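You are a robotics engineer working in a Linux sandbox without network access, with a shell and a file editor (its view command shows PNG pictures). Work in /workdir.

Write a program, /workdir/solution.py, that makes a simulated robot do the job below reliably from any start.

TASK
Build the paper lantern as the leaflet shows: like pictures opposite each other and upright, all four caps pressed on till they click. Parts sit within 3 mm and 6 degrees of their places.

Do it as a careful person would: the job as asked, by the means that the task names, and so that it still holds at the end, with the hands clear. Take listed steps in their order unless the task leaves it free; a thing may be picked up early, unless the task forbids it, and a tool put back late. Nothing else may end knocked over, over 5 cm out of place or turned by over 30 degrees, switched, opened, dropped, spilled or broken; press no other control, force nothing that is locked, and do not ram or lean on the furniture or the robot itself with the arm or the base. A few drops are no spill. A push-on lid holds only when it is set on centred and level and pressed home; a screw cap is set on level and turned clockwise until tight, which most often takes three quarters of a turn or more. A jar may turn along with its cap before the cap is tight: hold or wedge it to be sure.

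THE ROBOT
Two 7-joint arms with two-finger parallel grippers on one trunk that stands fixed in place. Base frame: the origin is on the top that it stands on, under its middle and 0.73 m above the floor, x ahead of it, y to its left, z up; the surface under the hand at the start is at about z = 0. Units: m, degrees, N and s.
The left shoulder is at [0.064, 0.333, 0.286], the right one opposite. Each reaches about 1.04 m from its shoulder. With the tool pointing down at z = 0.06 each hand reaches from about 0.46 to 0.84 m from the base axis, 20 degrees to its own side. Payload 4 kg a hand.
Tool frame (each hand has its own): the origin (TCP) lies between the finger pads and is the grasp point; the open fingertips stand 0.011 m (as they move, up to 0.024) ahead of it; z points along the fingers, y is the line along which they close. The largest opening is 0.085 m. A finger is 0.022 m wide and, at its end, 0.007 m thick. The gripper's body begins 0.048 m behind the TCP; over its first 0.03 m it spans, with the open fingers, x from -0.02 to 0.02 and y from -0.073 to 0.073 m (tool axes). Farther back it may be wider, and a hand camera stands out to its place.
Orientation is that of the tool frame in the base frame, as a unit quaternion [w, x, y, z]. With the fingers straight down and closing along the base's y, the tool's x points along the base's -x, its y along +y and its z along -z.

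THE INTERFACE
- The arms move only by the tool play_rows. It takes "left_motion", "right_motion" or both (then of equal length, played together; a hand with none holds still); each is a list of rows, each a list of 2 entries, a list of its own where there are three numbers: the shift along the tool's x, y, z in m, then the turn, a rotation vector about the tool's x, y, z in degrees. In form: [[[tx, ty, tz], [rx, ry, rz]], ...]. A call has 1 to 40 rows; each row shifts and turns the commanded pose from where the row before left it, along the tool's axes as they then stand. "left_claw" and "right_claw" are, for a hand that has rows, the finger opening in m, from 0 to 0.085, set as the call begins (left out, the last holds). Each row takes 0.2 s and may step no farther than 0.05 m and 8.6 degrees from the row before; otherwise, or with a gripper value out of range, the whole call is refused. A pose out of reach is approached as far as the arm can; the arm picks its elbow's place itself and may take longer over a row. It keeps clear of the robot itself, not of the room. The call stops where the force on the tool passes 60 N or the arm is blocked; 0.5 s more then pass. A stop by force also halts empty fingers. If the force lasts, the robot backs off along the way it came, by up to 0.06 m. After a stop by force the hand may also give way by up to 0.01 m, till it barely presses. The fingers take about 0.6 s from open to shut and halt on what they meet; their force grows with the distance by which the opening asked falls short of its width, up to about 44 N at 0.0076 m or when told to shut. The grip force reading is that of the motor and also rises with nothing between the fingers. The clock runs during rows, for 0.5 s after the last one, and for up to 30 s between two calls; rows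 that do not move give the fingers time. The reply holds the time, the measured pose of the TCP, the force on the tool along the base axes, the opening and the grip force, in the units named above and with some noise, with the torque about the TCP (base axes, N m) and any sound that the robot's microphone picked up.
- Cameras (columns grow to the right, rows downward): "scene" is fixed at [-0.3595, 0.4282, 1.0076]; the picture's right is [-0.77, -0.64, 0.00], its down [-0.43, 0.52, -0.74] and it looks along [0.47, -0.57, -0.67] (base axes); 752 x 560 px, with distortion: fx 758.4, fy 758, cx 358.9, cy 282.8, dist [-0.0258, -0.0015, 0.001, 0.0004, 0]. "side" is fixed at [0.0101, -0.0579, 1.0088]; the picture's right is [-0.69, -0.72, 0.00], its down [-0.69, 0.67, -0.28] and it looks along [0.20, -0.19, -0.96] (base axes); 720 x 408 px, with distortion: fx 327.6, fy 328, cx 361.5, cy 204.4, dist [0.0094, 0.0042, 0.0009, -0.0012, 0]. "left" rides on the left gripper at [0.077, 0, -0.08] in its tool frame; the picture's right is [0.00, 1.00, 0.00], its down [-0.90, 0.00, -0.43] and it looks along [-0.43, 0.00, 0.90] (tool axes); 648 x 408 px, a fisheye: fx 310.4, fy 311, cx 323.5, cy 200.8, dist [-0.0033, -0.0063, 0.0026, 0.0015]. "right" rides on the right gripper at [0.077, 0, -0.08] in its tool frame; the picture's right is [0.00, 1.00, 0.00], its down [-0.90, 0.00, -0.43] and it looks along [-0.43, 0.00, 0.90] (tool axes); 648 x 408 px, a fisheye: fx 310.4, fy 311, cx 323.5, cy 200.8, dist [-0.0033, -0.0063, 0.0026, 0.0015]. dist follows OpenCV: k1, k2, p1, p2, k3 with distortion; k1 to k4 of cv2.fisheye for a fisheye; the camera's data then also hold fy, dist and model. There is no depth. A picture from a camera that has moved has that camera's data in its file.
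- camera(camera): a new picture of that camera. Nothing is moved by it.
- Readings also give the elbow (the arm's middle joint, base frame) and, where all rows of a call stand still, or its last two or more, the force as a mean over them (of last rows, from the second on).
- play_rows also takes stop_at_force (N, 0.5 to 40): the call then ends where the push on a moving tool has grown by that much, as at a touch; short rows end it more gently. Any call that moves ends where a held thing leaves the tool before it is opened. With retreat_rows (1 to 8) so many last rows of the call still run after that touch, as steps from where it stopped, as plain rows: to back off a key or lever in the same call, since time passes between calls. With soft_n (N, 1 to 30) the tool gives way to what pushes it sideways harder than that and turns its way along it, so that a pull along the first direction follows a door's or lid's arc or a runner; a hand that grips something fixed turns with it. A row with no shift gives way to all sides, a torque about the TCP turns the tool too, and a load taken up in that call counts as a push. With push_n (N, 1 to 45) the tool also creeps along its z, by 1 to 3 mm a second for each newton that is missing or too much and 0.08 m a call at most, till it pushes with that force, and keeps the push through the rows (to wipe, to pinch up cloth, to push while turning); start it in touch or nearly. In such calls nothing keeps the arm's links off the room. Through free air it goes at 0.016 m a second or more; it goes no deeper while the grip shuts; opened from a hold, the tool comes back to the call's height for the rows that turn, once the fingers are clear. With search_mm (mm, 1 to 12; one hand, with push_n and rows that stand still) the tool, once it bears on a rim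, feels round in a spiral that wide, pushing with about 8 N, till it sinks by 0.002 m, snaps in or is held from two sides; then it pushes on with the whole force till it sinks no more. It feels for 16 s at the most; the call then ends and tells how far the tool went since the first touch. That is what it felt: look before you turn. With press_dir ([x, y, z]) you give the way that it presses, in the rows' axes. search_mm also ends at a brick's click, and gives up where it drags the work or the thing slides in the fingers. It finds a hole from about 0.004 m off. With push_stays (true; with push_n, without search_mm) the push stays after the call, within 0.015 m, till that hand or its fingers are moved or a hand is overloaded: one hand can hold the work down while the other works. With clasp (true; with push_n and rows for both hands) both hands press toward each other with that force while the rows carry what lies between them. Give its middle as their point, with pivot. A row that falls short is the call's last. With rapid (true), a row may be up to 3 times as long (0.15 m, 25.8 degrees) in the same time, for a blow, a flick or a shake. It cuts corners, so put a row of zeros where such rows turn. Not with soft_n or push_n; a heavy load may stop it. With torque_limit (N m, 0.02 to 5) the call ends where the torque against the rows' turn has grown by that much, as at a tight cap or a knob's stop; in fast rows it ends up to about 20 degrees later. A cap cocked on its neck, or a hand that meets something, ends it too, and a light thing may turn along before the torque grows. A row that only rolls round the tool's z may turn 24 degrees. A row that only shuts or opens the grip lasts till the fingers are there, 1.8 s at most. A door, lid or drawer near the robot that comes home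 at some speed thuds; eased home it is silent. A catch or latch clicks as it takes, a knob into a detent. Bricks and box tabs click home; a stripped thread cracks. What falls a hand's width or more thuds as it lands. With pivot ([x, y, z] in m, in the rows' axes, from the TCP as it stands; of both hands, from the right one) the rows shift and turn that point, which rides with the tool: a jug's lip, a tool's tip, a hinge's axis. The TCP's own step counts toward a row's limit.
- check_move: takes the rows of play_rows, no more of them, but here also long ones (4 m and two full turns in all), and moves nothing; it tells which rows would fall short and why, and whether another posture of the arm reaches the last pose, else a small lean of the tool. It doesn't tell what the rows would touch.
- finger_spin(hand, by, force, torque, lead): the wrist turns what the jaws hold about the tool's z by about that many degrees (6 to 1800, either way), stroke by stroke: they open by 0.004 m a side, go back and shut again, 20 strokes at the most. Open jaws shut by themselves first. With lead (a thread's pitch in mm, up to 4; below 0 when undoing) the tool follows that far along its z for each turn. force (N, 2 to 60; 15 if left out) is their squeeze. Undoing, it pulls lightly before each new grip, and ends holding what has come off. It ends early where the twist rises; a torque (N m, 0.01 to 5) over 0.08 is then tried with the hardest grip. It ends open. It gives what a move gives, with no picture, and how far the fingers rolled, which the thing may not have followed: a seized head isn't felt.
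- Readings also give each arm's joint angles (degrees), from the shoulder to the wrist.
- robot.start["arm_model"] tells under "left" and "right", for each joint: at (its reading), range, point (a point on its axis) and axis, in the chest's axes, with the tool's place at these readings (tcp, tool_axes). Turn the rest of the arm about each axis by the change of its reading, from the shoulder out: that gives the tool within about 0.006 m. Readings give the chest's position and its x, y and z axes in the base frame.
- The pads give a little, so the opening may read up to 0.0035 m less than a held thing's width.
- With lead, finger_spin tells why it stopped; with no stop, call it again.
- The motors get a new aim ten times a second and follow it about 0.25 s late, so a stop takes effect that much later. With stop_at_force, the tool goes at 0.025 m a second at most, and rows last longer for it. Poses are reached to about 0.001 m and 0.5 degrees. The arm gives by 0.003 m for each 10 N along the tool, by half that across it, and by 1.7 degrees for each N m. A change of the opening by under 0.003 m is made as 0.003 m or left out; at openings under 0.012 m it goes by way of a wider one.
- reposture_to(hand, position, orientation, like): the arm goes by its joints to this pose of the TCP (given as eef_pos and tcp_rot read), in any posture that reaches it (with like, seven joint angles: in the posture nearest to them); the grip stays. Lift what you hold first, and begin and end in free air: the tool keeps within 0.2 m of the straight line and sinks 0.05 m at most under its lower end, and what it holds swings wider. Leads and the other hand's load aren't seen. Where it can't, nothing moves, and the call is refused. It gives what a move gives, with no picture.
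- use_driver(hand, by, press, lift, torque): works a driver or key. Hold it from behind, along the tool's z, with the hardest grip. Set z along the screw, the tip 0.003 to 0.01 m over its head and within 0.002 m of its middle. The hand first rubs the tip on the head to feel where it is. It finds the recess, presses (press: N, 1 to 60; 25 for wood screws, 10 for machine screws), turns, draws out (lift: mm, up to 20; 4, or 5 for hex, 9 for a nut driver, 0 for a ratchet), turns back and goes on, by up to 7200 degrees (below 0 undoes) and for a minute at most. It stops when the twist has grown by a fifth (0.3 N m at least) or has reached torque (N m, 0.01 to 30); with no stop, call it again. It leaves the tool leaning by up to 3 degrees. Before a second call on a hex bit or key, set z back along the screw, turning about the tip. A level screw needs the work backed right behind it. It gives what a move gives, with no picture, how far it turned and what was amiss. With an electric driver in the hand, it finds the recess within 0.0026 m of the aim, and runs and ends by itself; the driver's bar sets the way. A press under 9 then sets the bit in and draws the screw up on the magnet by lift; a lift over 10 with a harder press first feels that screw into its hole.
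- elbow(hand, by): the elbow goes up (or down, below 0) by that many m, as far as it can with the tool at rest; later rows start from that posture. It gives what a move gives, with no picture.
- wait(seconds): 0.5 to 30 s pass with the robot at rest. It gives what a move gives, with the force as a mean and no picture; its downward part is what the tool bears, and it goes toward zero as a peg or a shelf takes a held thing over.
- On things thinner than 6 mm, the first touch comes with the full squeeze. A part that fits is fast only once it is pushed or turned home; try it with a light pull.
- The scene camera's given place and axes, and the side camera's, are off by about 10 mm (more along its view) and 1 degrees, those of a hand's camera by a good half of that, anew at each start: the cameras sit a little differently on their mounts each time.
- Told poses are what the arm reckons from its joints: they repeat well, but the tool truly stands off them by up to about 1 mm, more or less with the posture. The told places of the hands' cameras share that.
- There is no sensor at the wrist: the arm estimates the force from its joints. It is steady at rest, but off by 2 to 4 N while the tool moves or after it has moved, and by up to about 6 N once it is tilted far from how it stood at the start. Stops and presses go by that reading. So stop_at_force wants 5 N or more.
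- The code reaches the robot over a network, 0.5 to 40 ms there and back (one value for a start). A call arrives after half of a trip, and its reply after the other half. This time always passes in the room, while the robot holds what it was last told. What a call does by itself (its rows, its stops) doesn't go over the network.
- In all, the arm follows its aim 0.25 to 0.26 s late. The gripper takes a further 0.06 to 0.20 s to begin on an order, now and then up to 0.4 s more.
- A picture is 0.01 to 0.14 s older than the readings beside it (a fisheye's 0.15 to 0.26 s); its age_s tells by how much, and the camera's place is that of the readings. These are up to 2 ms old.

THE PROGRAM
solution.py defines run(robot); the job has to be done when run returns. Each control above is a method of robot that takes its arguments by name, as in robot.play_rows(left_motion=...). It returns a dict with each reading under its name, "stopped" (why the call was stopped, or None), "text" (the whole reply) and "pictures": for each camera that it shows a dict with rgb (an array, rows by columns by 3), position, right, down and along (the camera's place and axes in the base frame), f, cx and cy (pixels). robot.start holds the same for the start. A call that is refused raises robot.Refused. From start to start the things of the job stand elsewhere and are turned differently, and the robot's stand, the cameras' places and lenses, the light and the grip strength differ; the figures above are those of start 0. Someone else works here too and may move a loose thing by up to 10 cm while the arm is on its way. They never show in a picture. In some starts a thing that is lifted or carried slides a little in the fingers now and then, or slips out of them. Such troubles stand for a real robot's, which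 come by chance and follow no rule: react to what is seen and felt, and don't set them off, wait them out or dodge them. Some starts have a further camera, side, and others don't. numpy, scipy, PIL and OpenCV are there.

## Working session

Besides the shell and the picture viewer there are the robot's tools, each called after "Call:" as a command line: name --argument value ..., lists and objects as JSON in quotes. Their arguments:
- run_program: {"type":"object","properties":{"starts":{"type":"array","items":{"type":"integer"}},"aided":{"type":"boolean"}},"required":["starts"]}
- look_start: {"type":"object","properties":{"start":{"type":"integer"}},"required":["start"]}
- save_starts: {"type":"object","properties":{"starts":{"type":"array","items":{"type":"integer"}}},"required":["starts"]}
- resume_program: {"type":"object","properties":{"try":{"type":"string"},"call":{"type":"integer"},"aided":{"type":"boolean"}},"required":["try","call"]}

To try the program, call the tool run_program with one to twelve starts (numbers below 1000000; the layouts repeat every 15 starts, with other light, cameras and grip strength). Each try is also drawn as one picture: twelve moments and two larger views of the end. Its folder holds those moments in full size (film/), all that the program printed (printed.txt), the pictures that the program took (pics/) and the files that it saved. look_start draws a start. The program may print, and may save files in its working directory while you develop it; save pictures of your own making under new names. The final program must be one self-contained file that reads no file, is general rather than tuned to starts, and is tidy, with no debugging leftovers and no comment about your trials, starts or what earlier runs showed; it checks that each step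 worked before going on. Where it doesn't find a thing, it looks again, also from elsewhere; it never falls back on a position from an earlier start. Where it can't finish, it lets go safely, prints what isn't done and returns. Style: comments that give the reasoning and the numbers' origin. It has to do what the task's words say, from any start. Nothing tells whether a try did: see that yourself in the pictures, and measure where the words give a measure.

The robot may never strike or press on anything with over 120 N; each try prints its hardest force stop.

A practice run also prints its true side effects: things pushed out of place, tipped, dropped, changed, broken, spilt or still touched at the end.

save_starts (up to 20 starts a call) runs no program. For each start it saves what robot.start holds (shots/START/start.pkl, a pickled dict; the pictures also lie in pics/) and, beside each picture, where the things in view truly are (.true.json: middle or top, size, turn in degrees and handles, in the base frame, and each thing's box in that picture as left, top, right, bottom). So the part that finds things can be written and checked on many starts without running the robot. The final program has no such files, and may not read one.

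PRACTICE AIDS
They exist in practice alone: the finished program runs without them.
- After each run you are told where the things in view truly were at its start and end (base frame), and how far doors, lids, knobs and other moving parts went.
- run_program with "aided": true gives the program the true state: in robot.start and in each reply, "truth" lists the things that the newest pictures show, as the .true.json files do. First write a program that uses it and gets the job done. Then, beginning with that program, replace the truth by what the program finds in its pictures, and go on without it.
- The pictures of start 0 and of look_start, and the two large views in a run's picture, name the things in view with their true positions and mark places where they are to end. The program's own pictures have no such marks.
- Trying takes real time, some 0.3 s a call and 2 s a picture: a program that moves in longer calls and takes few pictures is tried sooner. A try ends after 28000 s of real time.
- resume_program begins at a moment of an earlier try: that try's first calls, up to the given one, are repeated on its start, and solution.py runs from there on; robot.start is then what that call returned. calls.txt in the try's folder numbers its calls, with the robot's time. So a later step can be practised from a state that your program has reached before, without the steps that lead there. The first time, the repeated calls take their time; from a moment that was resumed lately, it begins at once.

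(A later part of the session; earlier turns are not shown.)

```bash
cd /workdir; cat src/40_plans.py src/50_hands.py
```

```text
# -------------------------------------------------------------------------------- choosing a grip

class Handling:
    """How one kind of part is held and put in."""

    def __init__(self, width, spots, others, yaws, standoff, sag, push, twins, rests):
        self.width = width          # between the pads
        self.spots = spots          # where the middle of the pads' last 22 mm may lie
        self.others = others        # more such spots, best first, for a part that has strayed
        self.yaws = yaws            # directions in which the fingers may close on it
        self.standoff = standoff    # the hand looks from so far behind the grip, clear of the part
        self.sag = sag              # so far it can slide down in the fingers and still be held
        self.hover = sag + 0.010    # it is lifted so far over what held it, and waits so far over its seat
        self.push = push            # the force that tells that it goes no farther into its seat
        self.twins = [turn('z', yaw) for yaw in twins]      # turns that leave it the same
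        self.rests = rests          # attitudes in which it may be set down on the table


def on_axis(*heights):
    return [shift(z=height) for height in heights]


def on_bars(*offsets):
    return [turn('z', yaw) @ shift(x, 0.061, 0.006) for x in offsets for yaw in QUARTERS]


ROUND = range(0, 360, 30)
STANDING, LYING = np.eye(4), turn('x', 90)
DROPPED = shift(z=0.009)    # leaning fingers may reach below a cap, which is then let go from up to this high
HANDLING = {
    'candle': Handling(0.040, on_axis(0.034), on_axis(0.044, 0.022), ROUND,
                       0.075, 0.018, 8, ROUND, [STANDING, LYING]),
    'post': Handling(0.020, on_axis(0.123), on_axis(0.085, 0.105, 0.065, 0.136, 0.045, 0.026), QUARTERS,
                     0.080, 0.028, 12, [0], [LYING]),
    'panel': Handling(0.005, [shift(x, 0, 0.110) for x in (0, -0.015, 0.015)],
                      [shift(x, 0, z) for z in (0.114, 0.08) for x in (-0.036, 0.036)], (0, 180),
                      0.075, 0.028, 12, (0, 180), []),
    'crown': Handling(0.030, on_bars(0, -0.012, 0.012), on_bars(-0.026, 0.026), (0, 180),
                      0.075, 0.008, 12, QUARTERS, [STANDING]),
    'cap': Handling(0.022, on_axis(0.008), [], ROUND, 0.055, 0.008, 8, ROUND, [DROPPED, DROPPED @ LYING]),
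}
STEEPEST = 70       # a hand that leans more sees too little of the seat, and its wrist comes near the table


def twins_of(part):
    """Turns that leave a part the same; a round one may have any yaw."""
    return turn('z', np.arange(0, 360, 2)) if part.solids[0].round else HANDLING[part.kind].twins


def opening_for(thing):
    """A part that has fallen often lies close to something, so the fingers go down closer to it."""
    return HANDLING[thing.kind].width + (0.009 if thing.strayed else 0.022)


def grips(thing):
    """Tool poses in the thing's frame that grip it as it lies, and how awkward each is.

    The hand may lean about the line that the fingers close along; that keeps the pads flat on the
    part and brings places near the arm's foot or far from it within reach.
    """
    handling, found, costs = HANDLING[thing.kind], [], []
    pad = fingertips(handling.width) - 0.011
    corners = [(x, y, pad + 0.011) for x in (-0.011, 0.011) for y in (-handling.width / 2, handling.width / 2)]
    spots = [(spot, 0, 0) for spot in handling.spots]
    if thing.strayed:
        spots += [(spot, 0, 10 + 3 * rank) for rank, spot in enumerate(handling.others)]
        spots += [(handling.spots[0], aside, 15) for aside in (-0.005, 0.005) if thing.solids[0].round]
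    rest = shift(z=-thing.lowest) @ thing.pose if thing.kind == 'cap' else thing.laid_flat(thing.pose)
    for (spot, aside, cost), yaw, lean in itertools.product(spots, handling.yaws, range(-180, 180, 15)):
        tool = rest @ spot @ turn('z', yaw) @ DOWN @ turn('y', lean) @ shift(aside, 0, -pad)
        rise = max(0, 0.002 - carry(tool, corners)[:, 2].min())         # fingertips stay off what it rests on
        grip = inverse(rest) @ shift(z=rise) @ tool
        tool = thing.pose @ grip
        if lean_of(tool) < STEEPEST and abs(tool[2, 1]) < 0.85 and rise < 0.0125:
            found.append(grip)
            costs.append(cost + lean_of(tool) + 600 * abs((inverse(spot) @ shift())[0, 3]))
    return np.array(found).reshape(-1, 4, 4), np.array(costs)


def held_balls(thing, grip):
    """A held thing, also as it would hang had it slid, as balls of no size in the tool frame.

    grip is the tool's pose in the thing's frame.
    """
    skin = thing.skin()
    points = carry(inverse(grip), np.vstack([skin, skin[skin[:, 2] < 0.015] - (0, 0, HANDLING[thing.kind].sag)]))
    return np.c_[points, np.zeros(len(points))]


def way_in(tool, handling, rise):
    """The straight moves at a grip or a release: backed off, there, and risen with the part."""
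    return np.stack([tool @ shift(z=-handling.standoff), tool @ shift(z=-handling.standoff / 2), tool,
                     shift(z=rise / 2) @ tool, shift(z=rise) @ tool], -3)


def lift_height(thing):
    """How far a thing has to go straight up to come free of what it stands in."""
    return HANDLING[thing.kind].hover + (0.01 if thing.seat is None else thing.seat.entry)


class Move:
    """One way to bring a thing to a seat: grip is the tool's pose in the thing's frame, twin the
    turn by which the thing ends up in its seat."""

    def __init__(self, hand, thing, grip, seat, twin, cost):
        self.hand, self.thing, self.grip, self.seat, self.twin, self.cost = hand, thing, grip, seat, twin, cost

    @property
    def goal(self):
        return self.seat.pose @ self.twin

    @property
    def landing(self):
        """Where the thing comes to rest when it is let go."""
        return self.goal if self.seat.host else self.thing.laid_flat(self.goal)

    def path(self):
        """The free path of the tool from over the thing to over its seat, or None."""
        room, handling = self.hand.room([self.thing], planning=True), HANDLING[self.thing.kind]
        ends = [shift(z=lift_height(self.thing)) @ self.thing.pose,
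                shift(z=self.seat.entry + handling.hover) @ self.goal]
        balls = np.vstack([hand_balls(handling.width), held_balls(self.thing, self.grip)])
        return room.route(*room.arm.solve(np.array(ends) @ self.grip), balls, True)


def usable_grips(hand, room, thing):
    """The grips that a hand can take, their costs and their joint angles. room must not hold the thing."""
    handling = HANDLING[thing.kind]
    if hand.held is thing:
        return hand.grip[None], np.zeros(1), room.arm.solve(way_in(hand.tool[None], handling, 0)[:, 2:])
    balls = hand_balls(opening_for(thing))
    held, costs = grips(thing)
    picks = way_in(thing.pose @ held, handling, lift_height(thing))
    itself = gaps_to([thing], carry(picks[:, :3], balls[:, :3]), balls[:, 3]).min((1, 2)) > 0.001
    good = itself & room.allows(picks, balls, 0.001).all(1)
    return held[good], costs[good], room.arm.solve(picks[good])


def moves_to(hand, room, thing, usable, seat):
    """The moves by which one hand may bring a thing to a seat, best first.

    Both ends are tested here, the path between them is not.
    """
    handling, arm = HANDLING[thing.kind], room.arm
    held, costs, picks = usable
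    tools = (seat.pose @ np.array(handling.twins))[:, None] @ held
    ends = way_in(tools, handling, seat.entry + handling.hover)
    q = arm.solve(ends)
    slack = np.minimum(arm.slack(q).min(-1), arm.slack(picks).min(-1)) * (lean_of(tools) < STEEPEST)
    travel = np.abs(q[..., -1, :] - picks[:, -1]) @ (0.03, 0, 0, 0, 0.05, 0, 0.04)
    costs = costs + lean_of(tools) + travel + 1.5 * np.maximum(0, 12 - slack)
    order = [np.unravel_index(i, costs.shape) for i in np.argsort(costs, axis=None) if slack.flat[i] > 0]
    balls = hand_balls(handling.width + 0.014)
    for first in range(0, len(order), 20):
        batch = order[first:first + 20]
        for at, clear in zip(batch, room.allows(np.array([ends[at] for at in batch]), balls, 0.001).all(1)):
            if clear and not hand.avoids(tools[at]) and not hand.avoids(thing.pose @ held[at[1]]):
                yield Move(hand, thing, held[at[1]], seat, handling.twins[at[0]], costs[at])


def offers_for(hands, thing, seats):
    """For each seat, the moves by which any hand may bring a thing there, best first."""
    able = [hand for hand in hands if hand.held is thing] or hands
    rooms = [hand.room([thing], planning=True) for hand in able]
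    usable = [usable_grips(hand, room, thing) for hand, room in zip(able, rooms)]
    for seat in seats:
        moves = [moves_to(hand, room, thing, held, seat) for hand, room, held in zip(able, rooms, usable)]
        yield heapq.merge(*moves, key=lambda move: move.cost)


def roundabout(legs):
    """How much longer a path is than one straight up and straight across."""
    places = place_of(np.vstack(legs))
    across = places[-1] - places[0]
    return length(np.diff(places, axis=0)).sum() - length(across[:2]) - abs(across[2])


def best_move(hands, things, seats, patience=12):
    """The move to make next, when any of the things may go to any of the seats; or None.

    All things are paired with seats at once, so that the last ones are still within one arm's
    reach. The hardest pair goes first, while there is most room round the seats. A long way round
    counts against a move, as a part is at risk for as long as it is carried.
    """
    offers = {(row, column): moves for row, thing in enumerate(things)
              for column, moves in enumerate(offers_for(hands, thing, seats))}
    pools, free = {pair: list(itertools.islice(moves, 1)) for pair, moves in offers.items()}, []
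    for _ in range(patience):
        best = {pair: min(pool, key=lambda move: move.cost) for pair, pool in pools.items() if pool}
        costs = np.full((len(things), len(seats)), 1000.0)
        for pair, move in best.items():
            costs[pair] = move.cost
        pairs = [pair for pair in zip(*linear_sum_assignment(costs ** 2)) if pair in best]
        if not pairs:
            break
        pair = max(pairs, key=lambda pair: costs[pair])
        move = best[pair]
        if move in free:
            return move
        if (legs := move.path()) is None:
            pools[pair].remove(move)
        else:
            free.append(move)
            move.cost += 200 * max(0, roundabout(legs) - 0.1)
        pools[pair] += itertools.islice(offers[pair], 1)
    return min(free, key=lambda move: move.cost, default=None)
# ----------------------------------------------------------------------------------------- moving

STILL = [[0, 0, 0], [0, 0, 0]]
FULLY_OPEN = 0.085
CAMERA = (0.077, 0, -0.08)      # in the tool frame


def spaced(poses, pace, twist=8.0):
    """Poses along a path, evenly spaced at no more than pace and twist, without its start."""
    steps = np.array([step_between(a, b) for a, b in zip(poses, poses[1:])])
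    effort = np.maximum(length(steps[:, :3]) / pace, np.degrees(length(steps[:, 3:])) / twist) + 1e-9
    marks = np.r_[0, np.cumsum(effort)]
    at = np.interp(np.linspace(0, marks[-1], int(marks[-1]) + 2)[1:], marks, np.arange(len(marks)))
    whole = np.minimum(at.astype(int), len(steps) - 1)
    return [poses[i] @ nudge(steps[i] * share) for i, share in zip(whole, at - whole)]


def rows_through(poses):
    steps = [step_between(a, b) for a, b in zip(poses, poses[1:])]
    return [[step[:3].tolist(), np.degrees(step[3:]).tolist()] for step in steps]


class Hand:
    """One arm with its gripper and camera."""

    def __init__(self, cell, side):
        self.cell, self.side = cell, side
        self.arm = Arm(cell.robot.start['arm_model'][side], np.array(cell.robot.start['chest position']))
        self.outward = np.sign(self.arm.foot[1])
        self.mount, self.doubt = np.eye(4), 0.008       # the camera's error, and what may be left of it
        self.held = self.grip = None                    # the thing in the fingers, the tool's pose in its frame
        self.gripped = None                             # the opening at which the fingers shut on it
        self.barred = []                                # tool poses that the arm has failed to take

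    def reading(self, name):
        return self.cell.readings[f'{self.side}_{name}']

    @property
    def tool(self):
        pose = shift(*self.reading('eef_pos'))
        pose[:3, :3] = Rotation.from_quat(np.roll(self.reading('tcp_rot'), -1)).as_matrix()
        return pose

    @property
    def joints(self):
        return np.array(self.reading('joint angles')) * self.arm.signs

    @property
    def other(self):
        return next(hand for hand in self.cell.hands if hand is not self)

    def avoids(self, tool):
        return any(near(tool, barred, 0.008, 12) for barred in self.barred)

    def raised(self, swing, roll=0.0):
        """A posture with the fingers 0.45 m up, well over the leaflet, the tallest thing."""
        return np.array([swing, 5, 0, 75, 0, 100, roll], float)

    @property
    def parked(self):
        return self.raised(75 * self.outward)

    def room(self, without=(), planning=False):
        """This arm's surroundings; for planning ahead, the other arm counts as parked."""
        things = [thing for thing in self.cell.things if thing is not self.held and thing not in without]
        other = self.other.parked if planning else self.other.joints
        return Room(self.arm, things + self.cell.fences, self.other.arm, other)

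    def tool_balls(self, opening=None):
        """The hand with what it holds, its fingers both as they stand and at another opening."""
        balls = [hand_balls(gap) for gap in (self.reading('opening'), opening) if gap is not None]
        return np.vstack(balls + ([] if self.held is None else [held_balls(self.held, self.grip)]))

    def balls(self):
        """The whole arm as it stands."""
        own = hand_balls(self.reading('opening'))
        points, radii = self.arm.balls(self.joints, own)
        points[:len(own)] = carry(self.tool, own[:, :3])
        column = np.c_[np.linspace(self.arm.foot, self.arm.shoulder, 9), np.full(9, 0.048)]
        return np.vstack([np.c_[points, radii], column])

    def look(self):
        picture = self.cell.robot.camera(camera=self.side)['pictures'][self.side]
        mast = [np.c_[np.linspace(a, b, 30), np.full(30, radius)] for a, b, radius in Room.MAST]
        return View(picture, self, np.vstack([self.balls(), self.other.balls(), *mast]))

    # -------------------------------------------------------------------------------- rows

    def command(self, control, **arguments):
        """Makes a call that moves this hand and tells whether it was stopped. A held thing has to be there still."""
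        stopped = self.cell.call(control, **arguments)['stopped'] or ''
        if self.held is not None:
            self.held.pose = self.tool @ inverse(self.grip)
            if 'left the tool' in stopped or not self.holds(self.held):
                thing, self.held = self.held, None
                self.cell.lose(thing)
                raise Trouble(f'the {thing.kind} slipped out of the {self.side} hand')
        return bool(stopped)

    def play(self, rows, opening=None, **guards):
        """Plays rows and tells whether they were stopped."""
        claw = {} if opening is None else {f'{self.side}_claw': float(np.clip(opening, 0, FULLY_OPEN))}
        return any(self.command('play_rows', **{f'{self.side}_motion': rows[first:first + 40]}, **claw, **guards)
                   for first in range(0, len(rows), 40))

    def holds(self, thing):
        """The pads give by up to 3.5 mm, and the motor must be pressing."""
        width = HANDLING[thing.kind].width
        return max(0.0008, width - 0.005) < self.reading('opening') < width + 0.004 and self.reading('grasp_force') > 6

    def set_fingers(self, opening):
        self.play([STILL] * 2, opening)

    def grasp(self, thing, grip):
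        """Shuts the fingers on a thing, which then sits midway between them."""
        self.play([STILL] * 4, 0)
        if not self.holds(thing):
            raise Trouble(f'the fingers did not get hold of the {thing.kind}')
        self.held, self.grip, self.gripped, thing.seat = thing, grip, self.reading('opening'), None

    def straight(self, target, pace=0.03):
        if self.play(rows_through([self.tool, *spaced([self.tool, target], pace)])):
            raise Trouble(f'the {self.side} hand was stopped: {self.cell.readings["stopped"]}')

    def settle(self, target):
        """Goes to a pose close by, and takes out what the joints' friction leaves over."""
        for _ in range(4):
            if not near(self.tool, target, 0.00035, 0.25):
                self.straight(target, 0.015)
        if not near(self.tool, target, 0.002, 1.5):
            raise OutOfReach(f'the {self.side} hand does not come to its place')

    def feel(self, target, force):
        """Goes toward a pose slowly, and tells whether it was stopped by a touch."""
        return self.play(rows_through([self.tool, *spaced([self.tool, target], 0.005)]), stop_at_force=force)

    def creep(self, target, force):
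        """Goes down in steps of 1.5 mm, and tells whether it met something.

        The force is read at rest, where it is good to 1 N, so this feels a far lighter touch.
        """
        forces = []
        for row in rows_through([self.tool, *spaced([self.tool, target], 0.0015)]):
            self.play([row, STILL, STILL])
            forces.append(self.reading('contact_force')[2])
            if forces[-1] - np.median(forces) > force:
                return True
        return False

    def can_follow(self, poses):
        """Asks the robot whether it can take the tool through these poses from where it is."""
        poses = [self.tool, *poses]
        reply = self.cell.robot.check_move(**{f'{self.side}_motion': rows_through(poses)})
        return 'every row is in reach' in reply['text']

    # -------------------------------------------------------------------------------- paths

    def posture(self):
        """The elbow-up posture for the tool's present pose, its roll counted as the wrist stands."""
        q = self.arm.solve(self.tool)
        q[6] = self.joints[6] + wrap(q[6] - self.joints[6])
        return q

    def travel(self, target, opening=None):
        """Takes the tool to a pose along a free path; the fingers open or shut on the way."""
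        legs = self.room().route(self.posture(), self.arm.solve(target), self.tool_balls(opening),
                                 self.held is not None)
        if legs is None or self.avoids(target):
            raise OutOfReach(f'no free path for the {self.side} hand')
        legs[0][0], legs[-1][-1] = self.tool, target
        if not self.can_follow(thinned(np.vstack(legs))):
            raise OutOfReach(f'the {self.side} arm cannot follow its path')
        # The motors lag, so the tool rests for a row between legs rather than cut the corner.
        pace = 0.045 if self.held is None else 0.03
        rows = [row for leg in legs for row in rows_through([leg[0], *spaced(leg, pace)]) + [STILL]]
        if self.play(rows, opening) or not near(self.tool, target, 0.012, 6):
            self.barred.append(target)
            self.cell.doubted = place_of(self.tool)
            raise Trouble(f'the {self.side} hand did not arrive: {self.cell.readings["stopped"]}')

    def reposture(self, q):
        """Goes by the joints to a raised posture; this undoes the drift of the elbow in rows.

        The tool may leave the straight line by 0.2 m only, so a long swing is made in parts.
        """
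        self.rise()
        start = self.raised(*self.posture()[[0, 6]])
        for stop in np.linspace(start, q, int(abs(q[0] - start[0]) // 75) + 2)[1:]:
            tool = self.arm.chain(stop)[2]
            self.command('reposture_to', hand=self.side, position=place_of(tool).tolist(),
                         orientation=np.roll(Rotation.from_matrix(tool[:3, :3]).as_quat(), 1).tolist(),
                         like=(stop * self.arm.signs).tolist())

    def rise(self):
        """Takes the hand up to where it may move by its joints, as that can sink by 0.05 m."""
        if carry(self.tool, self.tool_balls()[:, :3])[:, 2].min() > 0.33 and lean_of(self.tool) < 35:
            return
        q = self.posture()
        for swing, roll in itertools.product((0, -25, 25), (q[6], 0.7 * q[6])):
            try:
                return self.travel(self.arm.chain(self.raised(np.clip(q[0] + swing, -150, 150), roll))[2])
            except OutOfReach:
                continue
        self.straight(shift(z=max(0.03, 0.37 - self.tool[2, 3])) @ self.tool)

    def park(self):
        if np.abs(self.joints - self.parked).max() > 10:
            try:
                self.reposture(self.parked)
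            except OutOfReach:
                self.travel(self.arm.chain(self.parked)[2])

    def go(self, target, opening=None):
        """Takes the tool to a pose, by way of a fresh posture if the present one does not serve."""
        self.other.park()
        if self.held is not None or abs(self.joints[2]) < 45:
            try:
                return self.travel(target, opening)
            except OutOfReach:
                pass
        q = self.arm.solve(target)
        self.reposture(self.raised(np.clip(q[0] * self.outward, -70, 150) * self.outward, q[6]))
        self.travel(target, opening)

    def aim_at(self, target, distance, opening, slant=0.0, bearing=0.0, roll=None):
        """Aims the fingers at a point and tells whether the hand got there. They point straight down
        as nearly as the arm can, or else the camera looks from slant degrees toward bearing.
        """
        grid = np.array([(s, b, r, d) for s in (0, 12, 24, 36, 48) for b in (ROUND if s else [0])
                         for r in ROUND for d in (distance, 1.4 * distance)], float)
        back = np.tile(np.eye(4), (len(grid), 1, 1))
        back[:, 2, 3] = -grid[:, 3]
        poses = shift(*target) @ turn('z', grid[:, 1]) @ turn('y', grid[:, 0]) @ turn('z', grid[:, 2]) @ DOWN @ back
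        q = self.arm.solve(poses)
        wished = (turn('z', bearing) @ turn('y', slant))[:3, 2]
        sight = unit(carry(poses, [CAMERA if slant else (0, 0, 0)])[:, 0] - target)
        costs = np.degrees(np.arccos(np.clip(sight @ wished, -1, 1))) + 0.15 * grid[:, 0] + 12 * (grid[:, 3] > distance)
        costs += 0.03 * np.abs(q[:, 6] - self.joints[6]) if roll is None else 0.4 * np.abs(q[:, 6] - roll)
        costs += np.maximum(0, 10 - self.arm.slack(q))
        poses = poses[np.argsort(costs)]
        for pose in poses[self.room(planning=True).allows(poses, self.tool_balls(opening), 0.02)][:6]:
            try:
                self.go(pose, opening)
                return True
            except OutOfReach:
                continue
        return False

    def view_of(self, target, distance, slant=0.0, bearing=0.0, roll=None):
        """A picture of a point, or None."""
        if self.aim_at(target, distance, FULLY_OPEN if self.held is None else None, slant, bearing, roll):
            return self.steady_look()
        return None

    def steady_look(self):
        """A picture is up to 0.26 s older than its pose, so the arm first comes to rest."""
        self.play([STILL])
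        return self.look()


def thinned(poses, count=30):
    """No more than count poses of a path, its end among them."""
    return list(poses[np.unique(np.linspace(0, len(poses) - 1, count + 1).round().astype(int))[1:]])
```

```bash
cd /workdir; cat src/60_cell.py
```

```text
# ------------------------------------------------------------------------------- knowing the table

def modelled(kind, pose=np.eye(4)):
    """A thing at a pose; a rack comes with its four parts."""
    thing = Thing(kind, pose)
    return [thing] + [Thing(part, seat.pose, seat) for part, seats in thing.seats.items() for seat in seats
                      if kind != 'base']


def stands_in(part, seat):
    """Whether a part sits right in a seat. A cap stands up to 3 mm proud until it is pressed."""
    proud = shift(z=np.clip(part.place[2] - seat.pose[2, 3], 0, 0.003) * (part.kind == 'cap'))
    return any(near(proud @ seat.pose @ twin, part.pose, 0.003, 5) for twin in twins_of(part))


def groove_signs(views, post, things):
    """For the post's faces toward +x, +y, -x and -y: how much darker the middle is, and how well seen."""
    sums, weights = np.zeros(4), np.zeros(4)
    heights = np.linspace(0.06, SHOULDER - 0.006, 14)
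    for view, (number, yaw) in itertools.product(views, enumerate(QUARTERS)):
        face = post.pose @ turn('z', yaw)
        toward = carry(inverse(face), [view.eye])[0]
        facing = toward[0] / np.hypot(*toward[:2])
        points = carry(face, [(0.01, y, z) for z in heights for y in (-0.0066, 0, 0.0066)])
        seen = view.sees(points, things).reshape(-1, 3).all(1)
        if facing > 0.4 and toward[0] > 0.035 and seen.sum() > 2:
            light = np.log(sample(view.image, view.pixels(points).reshape(-1, 3, 2)).mean(-1)[seen])
            weight = facing ** 2 * seen.sum() * toward[0] / length(toward - (0, 0, 0.1)) ** 2
            sums[number] += weight * np.median(light[:, ::2].min(1) - light[:, 1])
            weights[number] += weight
    return sums / np.maximum(weights, 1e-9), weights


def picture_on(views, panel, things):
    """Which picture a panel shows, or None if too little of it is in sight."""
    paper = np.array([(x, 0, z) for x in np.linspace(-0.036, 0.036, 13) for z in np.linspace(0.03, 0.115, 15)])
    counts = {'toadstool': 0.0, 'fir': 0.0}
    for view in views:
        toward = unit(carry(inverse(panel.pose), [view.eye])[0] - (0, 0, 0.07))
        points = carry(panel.pose, paper + (0, 0.0025 * np.sign(toward[1]), 0))
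        pixels = view.pixels(points[view.sees(points, things)])[None]
        if abs(toward[1]) > 0.15 and pixels.size:
            for name in counts:
                counts[name] += sample(view.colour(name), pixels).sum()
    best = max(counts, key=counts.get)
    return best if counts[best] > 6 and counts[best] > 0.8 * sum(counts.values()) else None


class Cell:
    """The robot and what it knows of the table."""

    def __init__(self, robot):
        self.robot, self.readings = robot, robot.start
        self.hands = [Hand(self, side) for side in ('left', 'right')]
        self.things = []
        self.lost = []          # groups of things that are not where they were
        self.fences = []        # round lost hosts, which are in the way still
        self.doubted = None     # a place that has to be looked at before going on
        self.table = None
        self.spots = []         # places of the table that were seen bare
        self.clicks = 0         # how many have been heard

    def call(self, control, **arguments):
        try:
            self.readings = getattr(self.robot, control)(**arguments)
        except self.robot.Refused as refusal:
            raise OutOfReach(f'{control} was refused: {refusal}') from None
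        self.clicks += any(line.startswith('heard') and ('snap' in line or 'click' in line)
                           for line in self.readings['text'].splitlines())
        return self.readings

    def all(self, kind):
        return [thing for thing in self.things if thing.kind == kind]

    @property
    def base(self):
        return self.all('base')[0]

    def family(self, host):
        """A thing and the parts that stand in it."""
        return [host] + [thing for thing in self.things if thing.host is host]

    def lose(self, thing):
        """Takes a thing, with what stands in it, out of the model until it is found again."""
        group, thing.seat, thing.strayed = self.family(thing), None, True
        self.things = [other for other in self.things if other not in group]
        self.lost.append(group)
        if thing.seats:         # it may have been moved by 0.1 m
            top = max(carry(member.pose, member.skin())[:, 2].max() for member in group)
            drum = lathe([(thing.radius + 0.1, 0), (thing.radius + 0.1, top)], (0, 0, 0), 'table')
            self.fences.append(Thing('fence', thing.pose, solids=[drum]))

    def seat_of(self, part):
        """The seat that a part stands in; where it stands askew, one that only tells how far to lift it."""
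        for seat in (seat for host in self.things for seat in host.seats.get(part.kind, ())):
            x, y, z = part.place - place_of(seat.pose)
            if np.hypot(x, y) < 0.008 and -0.005 < z < seat.entry and part.pose[2, 2] > 0.9:
                if stands_in(part, seat):
                    return seat
                return Seat(seat.host, inverse(seat.host.pose) @ part.pose, seat.entry)
        return None

    def has_room(self, thing):
        """Whether a thing can be where it is thought to be: in a seat, or for the most part outside of all others."""
        inside = [solid.holds(carry(inverse(other.pose) @ thing.pose, thing.core()))
                  for other, solid in pieces_of(self.things) if other is not thing]
        return not inside or np.any(inside, 0).mean() < 0.2 or self.seat_of(thing) is not None

    def stands_out(self, views, group):
        """Whether a find has room and an outline of its own; else it may be a piece of something of its colour."""
        things = [thing for thing in self.things if thing not in group] + group
        return self.has_room(group[0]) and sum(len(outline(view, group, things)[0]) for view in views) > 4 * FEW

    def spare_seats(self, part):
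        """Where a part can be set down outside the lantern: in its rack, or on the table."""
        others, handling = [thing for thing in self.things if thing is not part], HANDLING[part.kind]
        for rack in self.all(part.kind + ' rack'):
            for seat in rack.seats[part.kind]:
                if all(length(thing.place - place_of(seat.pose)) > 0.01 for thing in self.things):
                    yield from (Seat(rack, seat.local @ turn('z', yaw), seat.entry)
                                for yaw in (QUARTERS if part.kind == 'post' else [0]))
        for rest in handling.rests:
            rest = max(rest @ turn('z', QUARTERS), key=lambda pose: pose[2, :3] @ part.pose[2, :3])
            rest = shift(z=rest[2, 3]) @ part.laid_flat(rest)
            rest[:2, 3] -= carry(rest, part.core()).mean(0)[:2]
            skin, taken = carry(rest, part.skin(0.03)), []
            for spot in self.spots:
                if len(taken) < 8 and all(length(spot - other) > 0.1 for other in taken):
                    poses = [on_table(*spot, yaw) for yaw in (range(0, 360, 45) if rest[2, 2] < 0.5 else [0])]
                    poses = [pose for pose in poses if gaps_to(others, carry(pose, skin), 0, table=False).min() > 0.03]
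                    taken += [spot] * bool(poses)
                    yield from (Seat(None, pose @ rest, 0.004) for pose in poses)

    def look_round(self, place, distance, bearings, slant=40):
        """Pictures of a place from several sides, by the free hand that has it best within reach."""
        hands = sorted(self.hands, key=lambda hand: abs(length((place - hand.arm.foot)[:2]) - 0.42)
                       + (hand.held is not None))
        views = (next(filter(None, (hand.view_of(place, distance, slant, bearing) for hand in hands)), None)
                 for bearing in bearings)
        return list(filter(None, views))

    # ------------------------------------------------------------------------------ first look

    def sweep(self, radius, swings):
        """Overhead pictures round the foot of each arm; the long side of a picture lies outward."""
        views = []
        for hand in self.hands:
            for swing in swings:
                try:
                    hand.go(shift(*hand.arm.foot) @ turn('z', swing * hand.outward) @ shift(radius, 0, 0.43)
                            @ turn('z', 90) @ DOWN @ turn('y', 20), FULLY_OPEN if hand.held is None else None)
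                except OutOfReach:
                    continue
                views.append(hand.steady_look())
        return [view for view in views if view.useful]

    def search(self, kind, count, views, rough=False):
        """Adds up to count things of a kind to the model: the likeliest whose outlines are there.

        In a rough search the cameras are too far off for outlines, so colour alone counts.
        """
        found, cell = [], 0.012 if kind == 'leaflet' or rough else 0.006 if kind in PERIODS else 0.004
        for pose, score in Map(views, self.things, (0.3, 0), 0.9, cell).candidates(modelled(kind), 2 * count + 1):
            group = modelled(kind, pose)
            if rough:
                found.append((score * filling(views, group, self.things + group)[0], group))
            elif score > 0.5:
                agrees = best_fit(views, group, self.things + group, [(pose, FLAT, 10)])
                if agrees > (0.25 if kind == 'leaflet' else 0.4) and self.stands_out(views, group):
                    found.append((score ** 2 * agrees, group))
        for _, group in sorted(found, key=lambda entry: -entry[0]):
            if count and all(length(group[0].place - thing.place) > 0.018 for thing in self.all(kind)):
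                self.things += group
                count -= 1

    def large_things(self):
        return [Guess(self.family(thing)) for thing in self.things if thing.kind in PERIODS]

    def level_cameras(self, views):
        """A first calibration: the pictures of the large things have to agree with each other."""
        for kind in PERIODS:
            self.search(kind, 1, views, rough=True)
        for reach in (24, 12):
            fit(views, self.large_things(), self.things, reach, self.hands)
        self.things = []

    def survey(self):
        """Finds everything. Large things come first: they calibrate the cameras for the small ones."""
        for hand in self.hands:
            hand.rise()
        for hand in sorted(self.hands, key=lambda hand: -hand.tool[1, 3] * hand.outward):
            hand.park()
        views = []
        for sweep in SWEEPS:
            views += self.sweep(*sweep)
            if self.hands[0].doubt > 0.005:
                self.things = []
                self.level_cameras(views)
            for kind in PERIODS:
                if not self.all(kind):
                    self.search(kind, 1, views)
            if self.all('base'):
                if self.hands[0].doubt > 0.005:
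                    self.calibrate(views)
                for kind in KIT:
                    if len(self.all(kind)) < KIT[kind]:
                        self.search(kind, KIT[kind] - len(self.all(kind)), views)
            missing = [kind for kind, count in KIT.items() if len(self.all(kind)) < count]
            if not missing:
                self.table = Map(views, self.things, (0.3, 0), 1.1, 0.01).table()
                self.spots = Map(views, [], (0.4, 0), 0.6, 0.02).bare_spots()
                return
        raise Stuck('not found: ' + ', '.join(missing))

    def calibrate(self, overview):
        """Finds how the cameras really sit on the hands.

        Rolling the wrist swings a mount's error round while the things stay put, which tells the
        two apart; two distances tell a shift of the camera from a tilt.
        """
        fit(overview, self.large_things(), self.things, 10, self.hands)
        flat = [Guess([thing]) for thing in self.all('base') + self.all('crown')]
        for hand in self.hands[::-1]:
            target = self.base.place + (0, 0, BASE_TOP)
            views = [hand.view_of(target, distance, roll=roll) for distance, roll in
                     ((0.27, 130), (0.13, 135), (0.13, 45), (0.13, -45), (0.13, -135), (0.27, -50))]
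            overview += filter(None, views)
            for reach in (12, 5):
                fit([view for view in overview if view.hand is hand], flat, self.things, reach, [hand])
            hand.doubt = 0.003
        fit(overview, self.large_things(), self.things, 8)

    def inspect(self, kind):
        """Looks at a rack from its sides until all of its parts are known."""
        rack, views = self.all(kind + ' rack')[0], []
        for side in (45, 225, 135, 315, 0, 180) if kind == 'post' else (90, 270, 60, 240, 120, 300):
            views += self.look_round(rack.place + (0, 0, 0.11), 0.14, [yaw_of(rack.pose) + side], 45)
            if not self.verify(views, rack):
                self.review(rack.place)
                views = []
            if len(views) > 1:
                fit(views, [Guess([rack])] + [Guess([part], PLAY[kind], part.pose) for part in self.all(kind)],
                    self.things)
                unread = [part for part in self.all(kind) if not self.read(views, part)]
                pictures = [part.picture for part in self.all(kind) if part not in unread]
                if kind == 'panel' and len(unread) == 1 and len(set(pictures)) == 2:
                    unread.pop().picture = min(pictures, key=pictures.count)        # there are two of each
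                if not unread:
                    return
        raise Stuck(f'could not tell the {kind}s apart')

    def read(self, views, part):
        """Reads which way round a post stands, or what a panel shows. Tells whether that is certain."""
        if part.kind == 'post':
            signs, weights = groove_signs(views, part, self.things)
            votes = np.clip(signs / GROOVE_DARK - 1, -1, 1) * weights / (weights + 5)
            scores = votes + np.roll(votes, -1)
            certain = np.diff(np.sort(scores))[-1] > 0.5
            part.pose = part.pose @ turn('z', 90 * scores.argmax() * certain)
            return certain
        if part.kind == 'panel':
            picture = picture_on(views, part, self.things)
            part.picture = picture or part.picture
            return picture is not None
        return True

    # ----------------------------------------------------------------------------- second looks

    def verify(self, views, thing):
        """Corrects a thing by pictures, and tells whether it is still there; if not, it is lost.

        What the pictures show too little of is left as it is. A dark part on the dark crown or base
        has little outline to agree with.
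        """
        group, before = self.family(thing), thing.pose
        if filling(views, group, self.things)[1] < SPECK:
            return True
        if thing.host is None:
            there = best_fit(views, group, self.things, [(before, STEADY, 5), (before, FLAT, 12)]) > 0.4
        else:
            ways = [(before, SNUG if thing.host.kind == 'base' else PLAY[thing.kind], 4), (before, ASKEW, 10)]
            there = best_fit(views, group, self.things, ways, before, bonus=0.2) > (0.5 if thing.tone == 'pale' else 0.3)
            if thing.kind == 'post' and not thing.built_in:
                self.read(views, thing)
            thing.seat = self.seat_of(thing)
            if thing.seat in self.base.seats[thing.kind]:
                thing.pose = min(thing.seat.pose @ twins_of(thing), key=lambda pose: apart(pose, thing.pose)[1])
        if not there:
            self.lose(thing)
        return there

    def review(self, place):
        """Looks again at the loose things round a place, and finds those that are lost.

        What is built in counts as loose until panels hold the posts and hide the candle.
        """
        views = self.look_round(place * (1, 1, 0) + (0, 0, 0.05), 0.22, (180, 60, 300))
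        walled = any(panel.built_in for panel in self.all('panel'))
        loose = [thing for thing in self.things if (thing.kind in HANDLING or thing.seats)
                 and not (thing.built_in and walled) and all(thing is not hand.held for hand in self.hands)
                 and length((thing.place - place)[:2]) < 0.25]
        for thing in sorted(loose, key=lambda thing: thing.host is not None):
            if thing in self.things:
                self.verify(views, thing)
        for group in sorted(self.lost, key=lambda group: -group[0].radius):
            if not self.find(group, views):
                raise Stuck(f'a {group[0].kind} is nowhere to be seen')
            self.lost.remove(group)
        self.fences = []

    def find(self, group, views):
        """Looks for a lost thing, round its last place first and then all over; tells whether it was found.

        Only when a clear find cannot be had will a poorer one do.
        """
        thing, last = group[0], group[0].pose
        for sweep, least in zip((None, *SWEEPS), (0.6, 0.6, 0.52, 0.45)):
            views = views + self.sweep(*sweep) if sweep else views
            masked = [other for other in self.things
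                      if other.tone == thing.tone or other.kind == 'leaflet' or thing.seats]
            area = Map(views, masked, *(((0.3, 0), 0.9, 0.006) if sweep else (place_of(last), 0.3, 0.004)), self.table)
            if thing.seats:
                move_group(group, on_table(0, 0, yaw_of(last) - PERIODS[thing.kind] / 2))
                poses = [pose @ thing.pose for pose, _ in area.candidates(group, 3)]
            else:
                poses = self.seats_under(thing, last) + area.landings(thing, self.things, 0.06 if sweep else 0.22)
            self.things += group
            found = False
            try:
                tried = [(self.try_at(views, group, pose), thing.pose) for pose in poses]
                for score, pose in sorted(tried, key=lambda pair: -pair[0]):
                    move_group(group, pose)
                    if found := score > 0.25 and self.has_room(thing) and self.confirm(group, least):
                        return True
            finally:
                if not found:
                    self.things = [other for other in self.things if other not in group]
                    move_group(group, last)
        return False

    def seats_under(self, part, last):
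        """The poses in which a part would stand had it dropped straight into a seat."""
        return [min((seat.pose @ turn('z', yaw) for yaw in QUARTERS), key=lambda pose: apart(pose, last)[1])
                for host in self.things for seat in host.seats.get(part.kind, ())
                if length((seat.pose - last)[:2, 3]) < 0.015 and all(other.seat is not seat for other in self.things)]

    def try_at(self, views, group, pose):
        """Fits a thing near a pose, in each attitude that it could be mistaken in, and gives its agreement.

        It lies flat on the table, unless something else is there to prop it or it rocks on its dome.
        """
        thing, others, results = group[0], [other for other in self.things if other not in group], []
        middle = shift(*place_of(thing.solids[0].frame))
        about = shift(*place_of(pose @ middle)) if thing.kind == 'cap' else pose @ middle
        for start in about @ np.array(ATTITUDES.get(thing.kind, [np.eye(4)])) @ inverse(middle):
            results.append((best_fit(views, group, self.things, [(thing.laid_flat(start), FLAT, 12)]), thing.pose))
            if not thing.seats and results[-1][0] < 0.8:
                score = best_fit(views, group, self.things, [(start, FREE, 12)])
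                propped = gaps_to(others, carry(thing.pose, thing.skin(0.008)), 0, table=False).min() < 0.004
                rocks = thing.kind == 'cap' and thing.pose[2, 2] < -0.5 and thing.lowest < 0.002
                if thing.lowest > -0.002 and (propped or rocks):
                    results.append((score - 0.05, thing.pose))
        score, pose = max(results, key=lambda result: result[0])
        move_group(group, pose)
        return score

    def confirm(self, group, least):
        """Takes close pictures of a thing that seems to be found, and tells whether it is that thing."""
        thing = group[0]
        across = np.degrees(np.arctan2(thing.pose[1, 2], thing.pose[0, 2])) + 90
        views = self.look_round(thing.middle, 0.28 if thing.seats else 0.15, across + np.array([0, 180, 90]))
        if self.try_at(views, group, thing.pose) < least or not self.stands_out(views, group):
            return False
        for bearing in (45, 225, 135, 315):
            if not self.read(views, thing):
                views += self.look_round(thing.middle, 0.12, [across + bearing], 55)
        thing.seat = self.seat_of(thing)
        return True


END_FOR_END = [np.eye(4), turn('x', 180)]
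ATTITUDES = {'post': END_FOR_END, 'candle': END_FOR_END,        # a cap is nearly a ball to the cameras
             'cap': [*END_FOR_END, *(turn('z', range(0, 360, 45)) @ turn('x', 90)),
                     *(turn('z', QUARTERS) @ turn('x', 140))]}
KIT = {'leaflet': 1, 'panel rack': 1, 'post rack': 1, 'base': 1, 'crown': 1, 'candle': 1, 'cap': 4}
SWEEPS = [(0.36, (-62, -20, 25, 70)), (0.5, (-40, 0, 45, 90)), (0.27, (-70, -35, 5, 50, 110))]     # radius, swings
SNUG = (0.0007, 0.0007, 0.0003, 0.5, 0.5, 0.7)      # the play of a part in the lantern
ASKEW = (0.002, 0.002, 0.006, 3, 3, 3)      # a part that did not go home
GROOVE_DARK = 0.4       # about half of what a groove is darker than the wood beside it, as a logarithm
PLAY = {'post': (0.001, 0.001, 0, 0.7, 0.7, 2), 'panel': (0.002, 0.001, 0, 2, 0, 0.7)}      # in their racks
```

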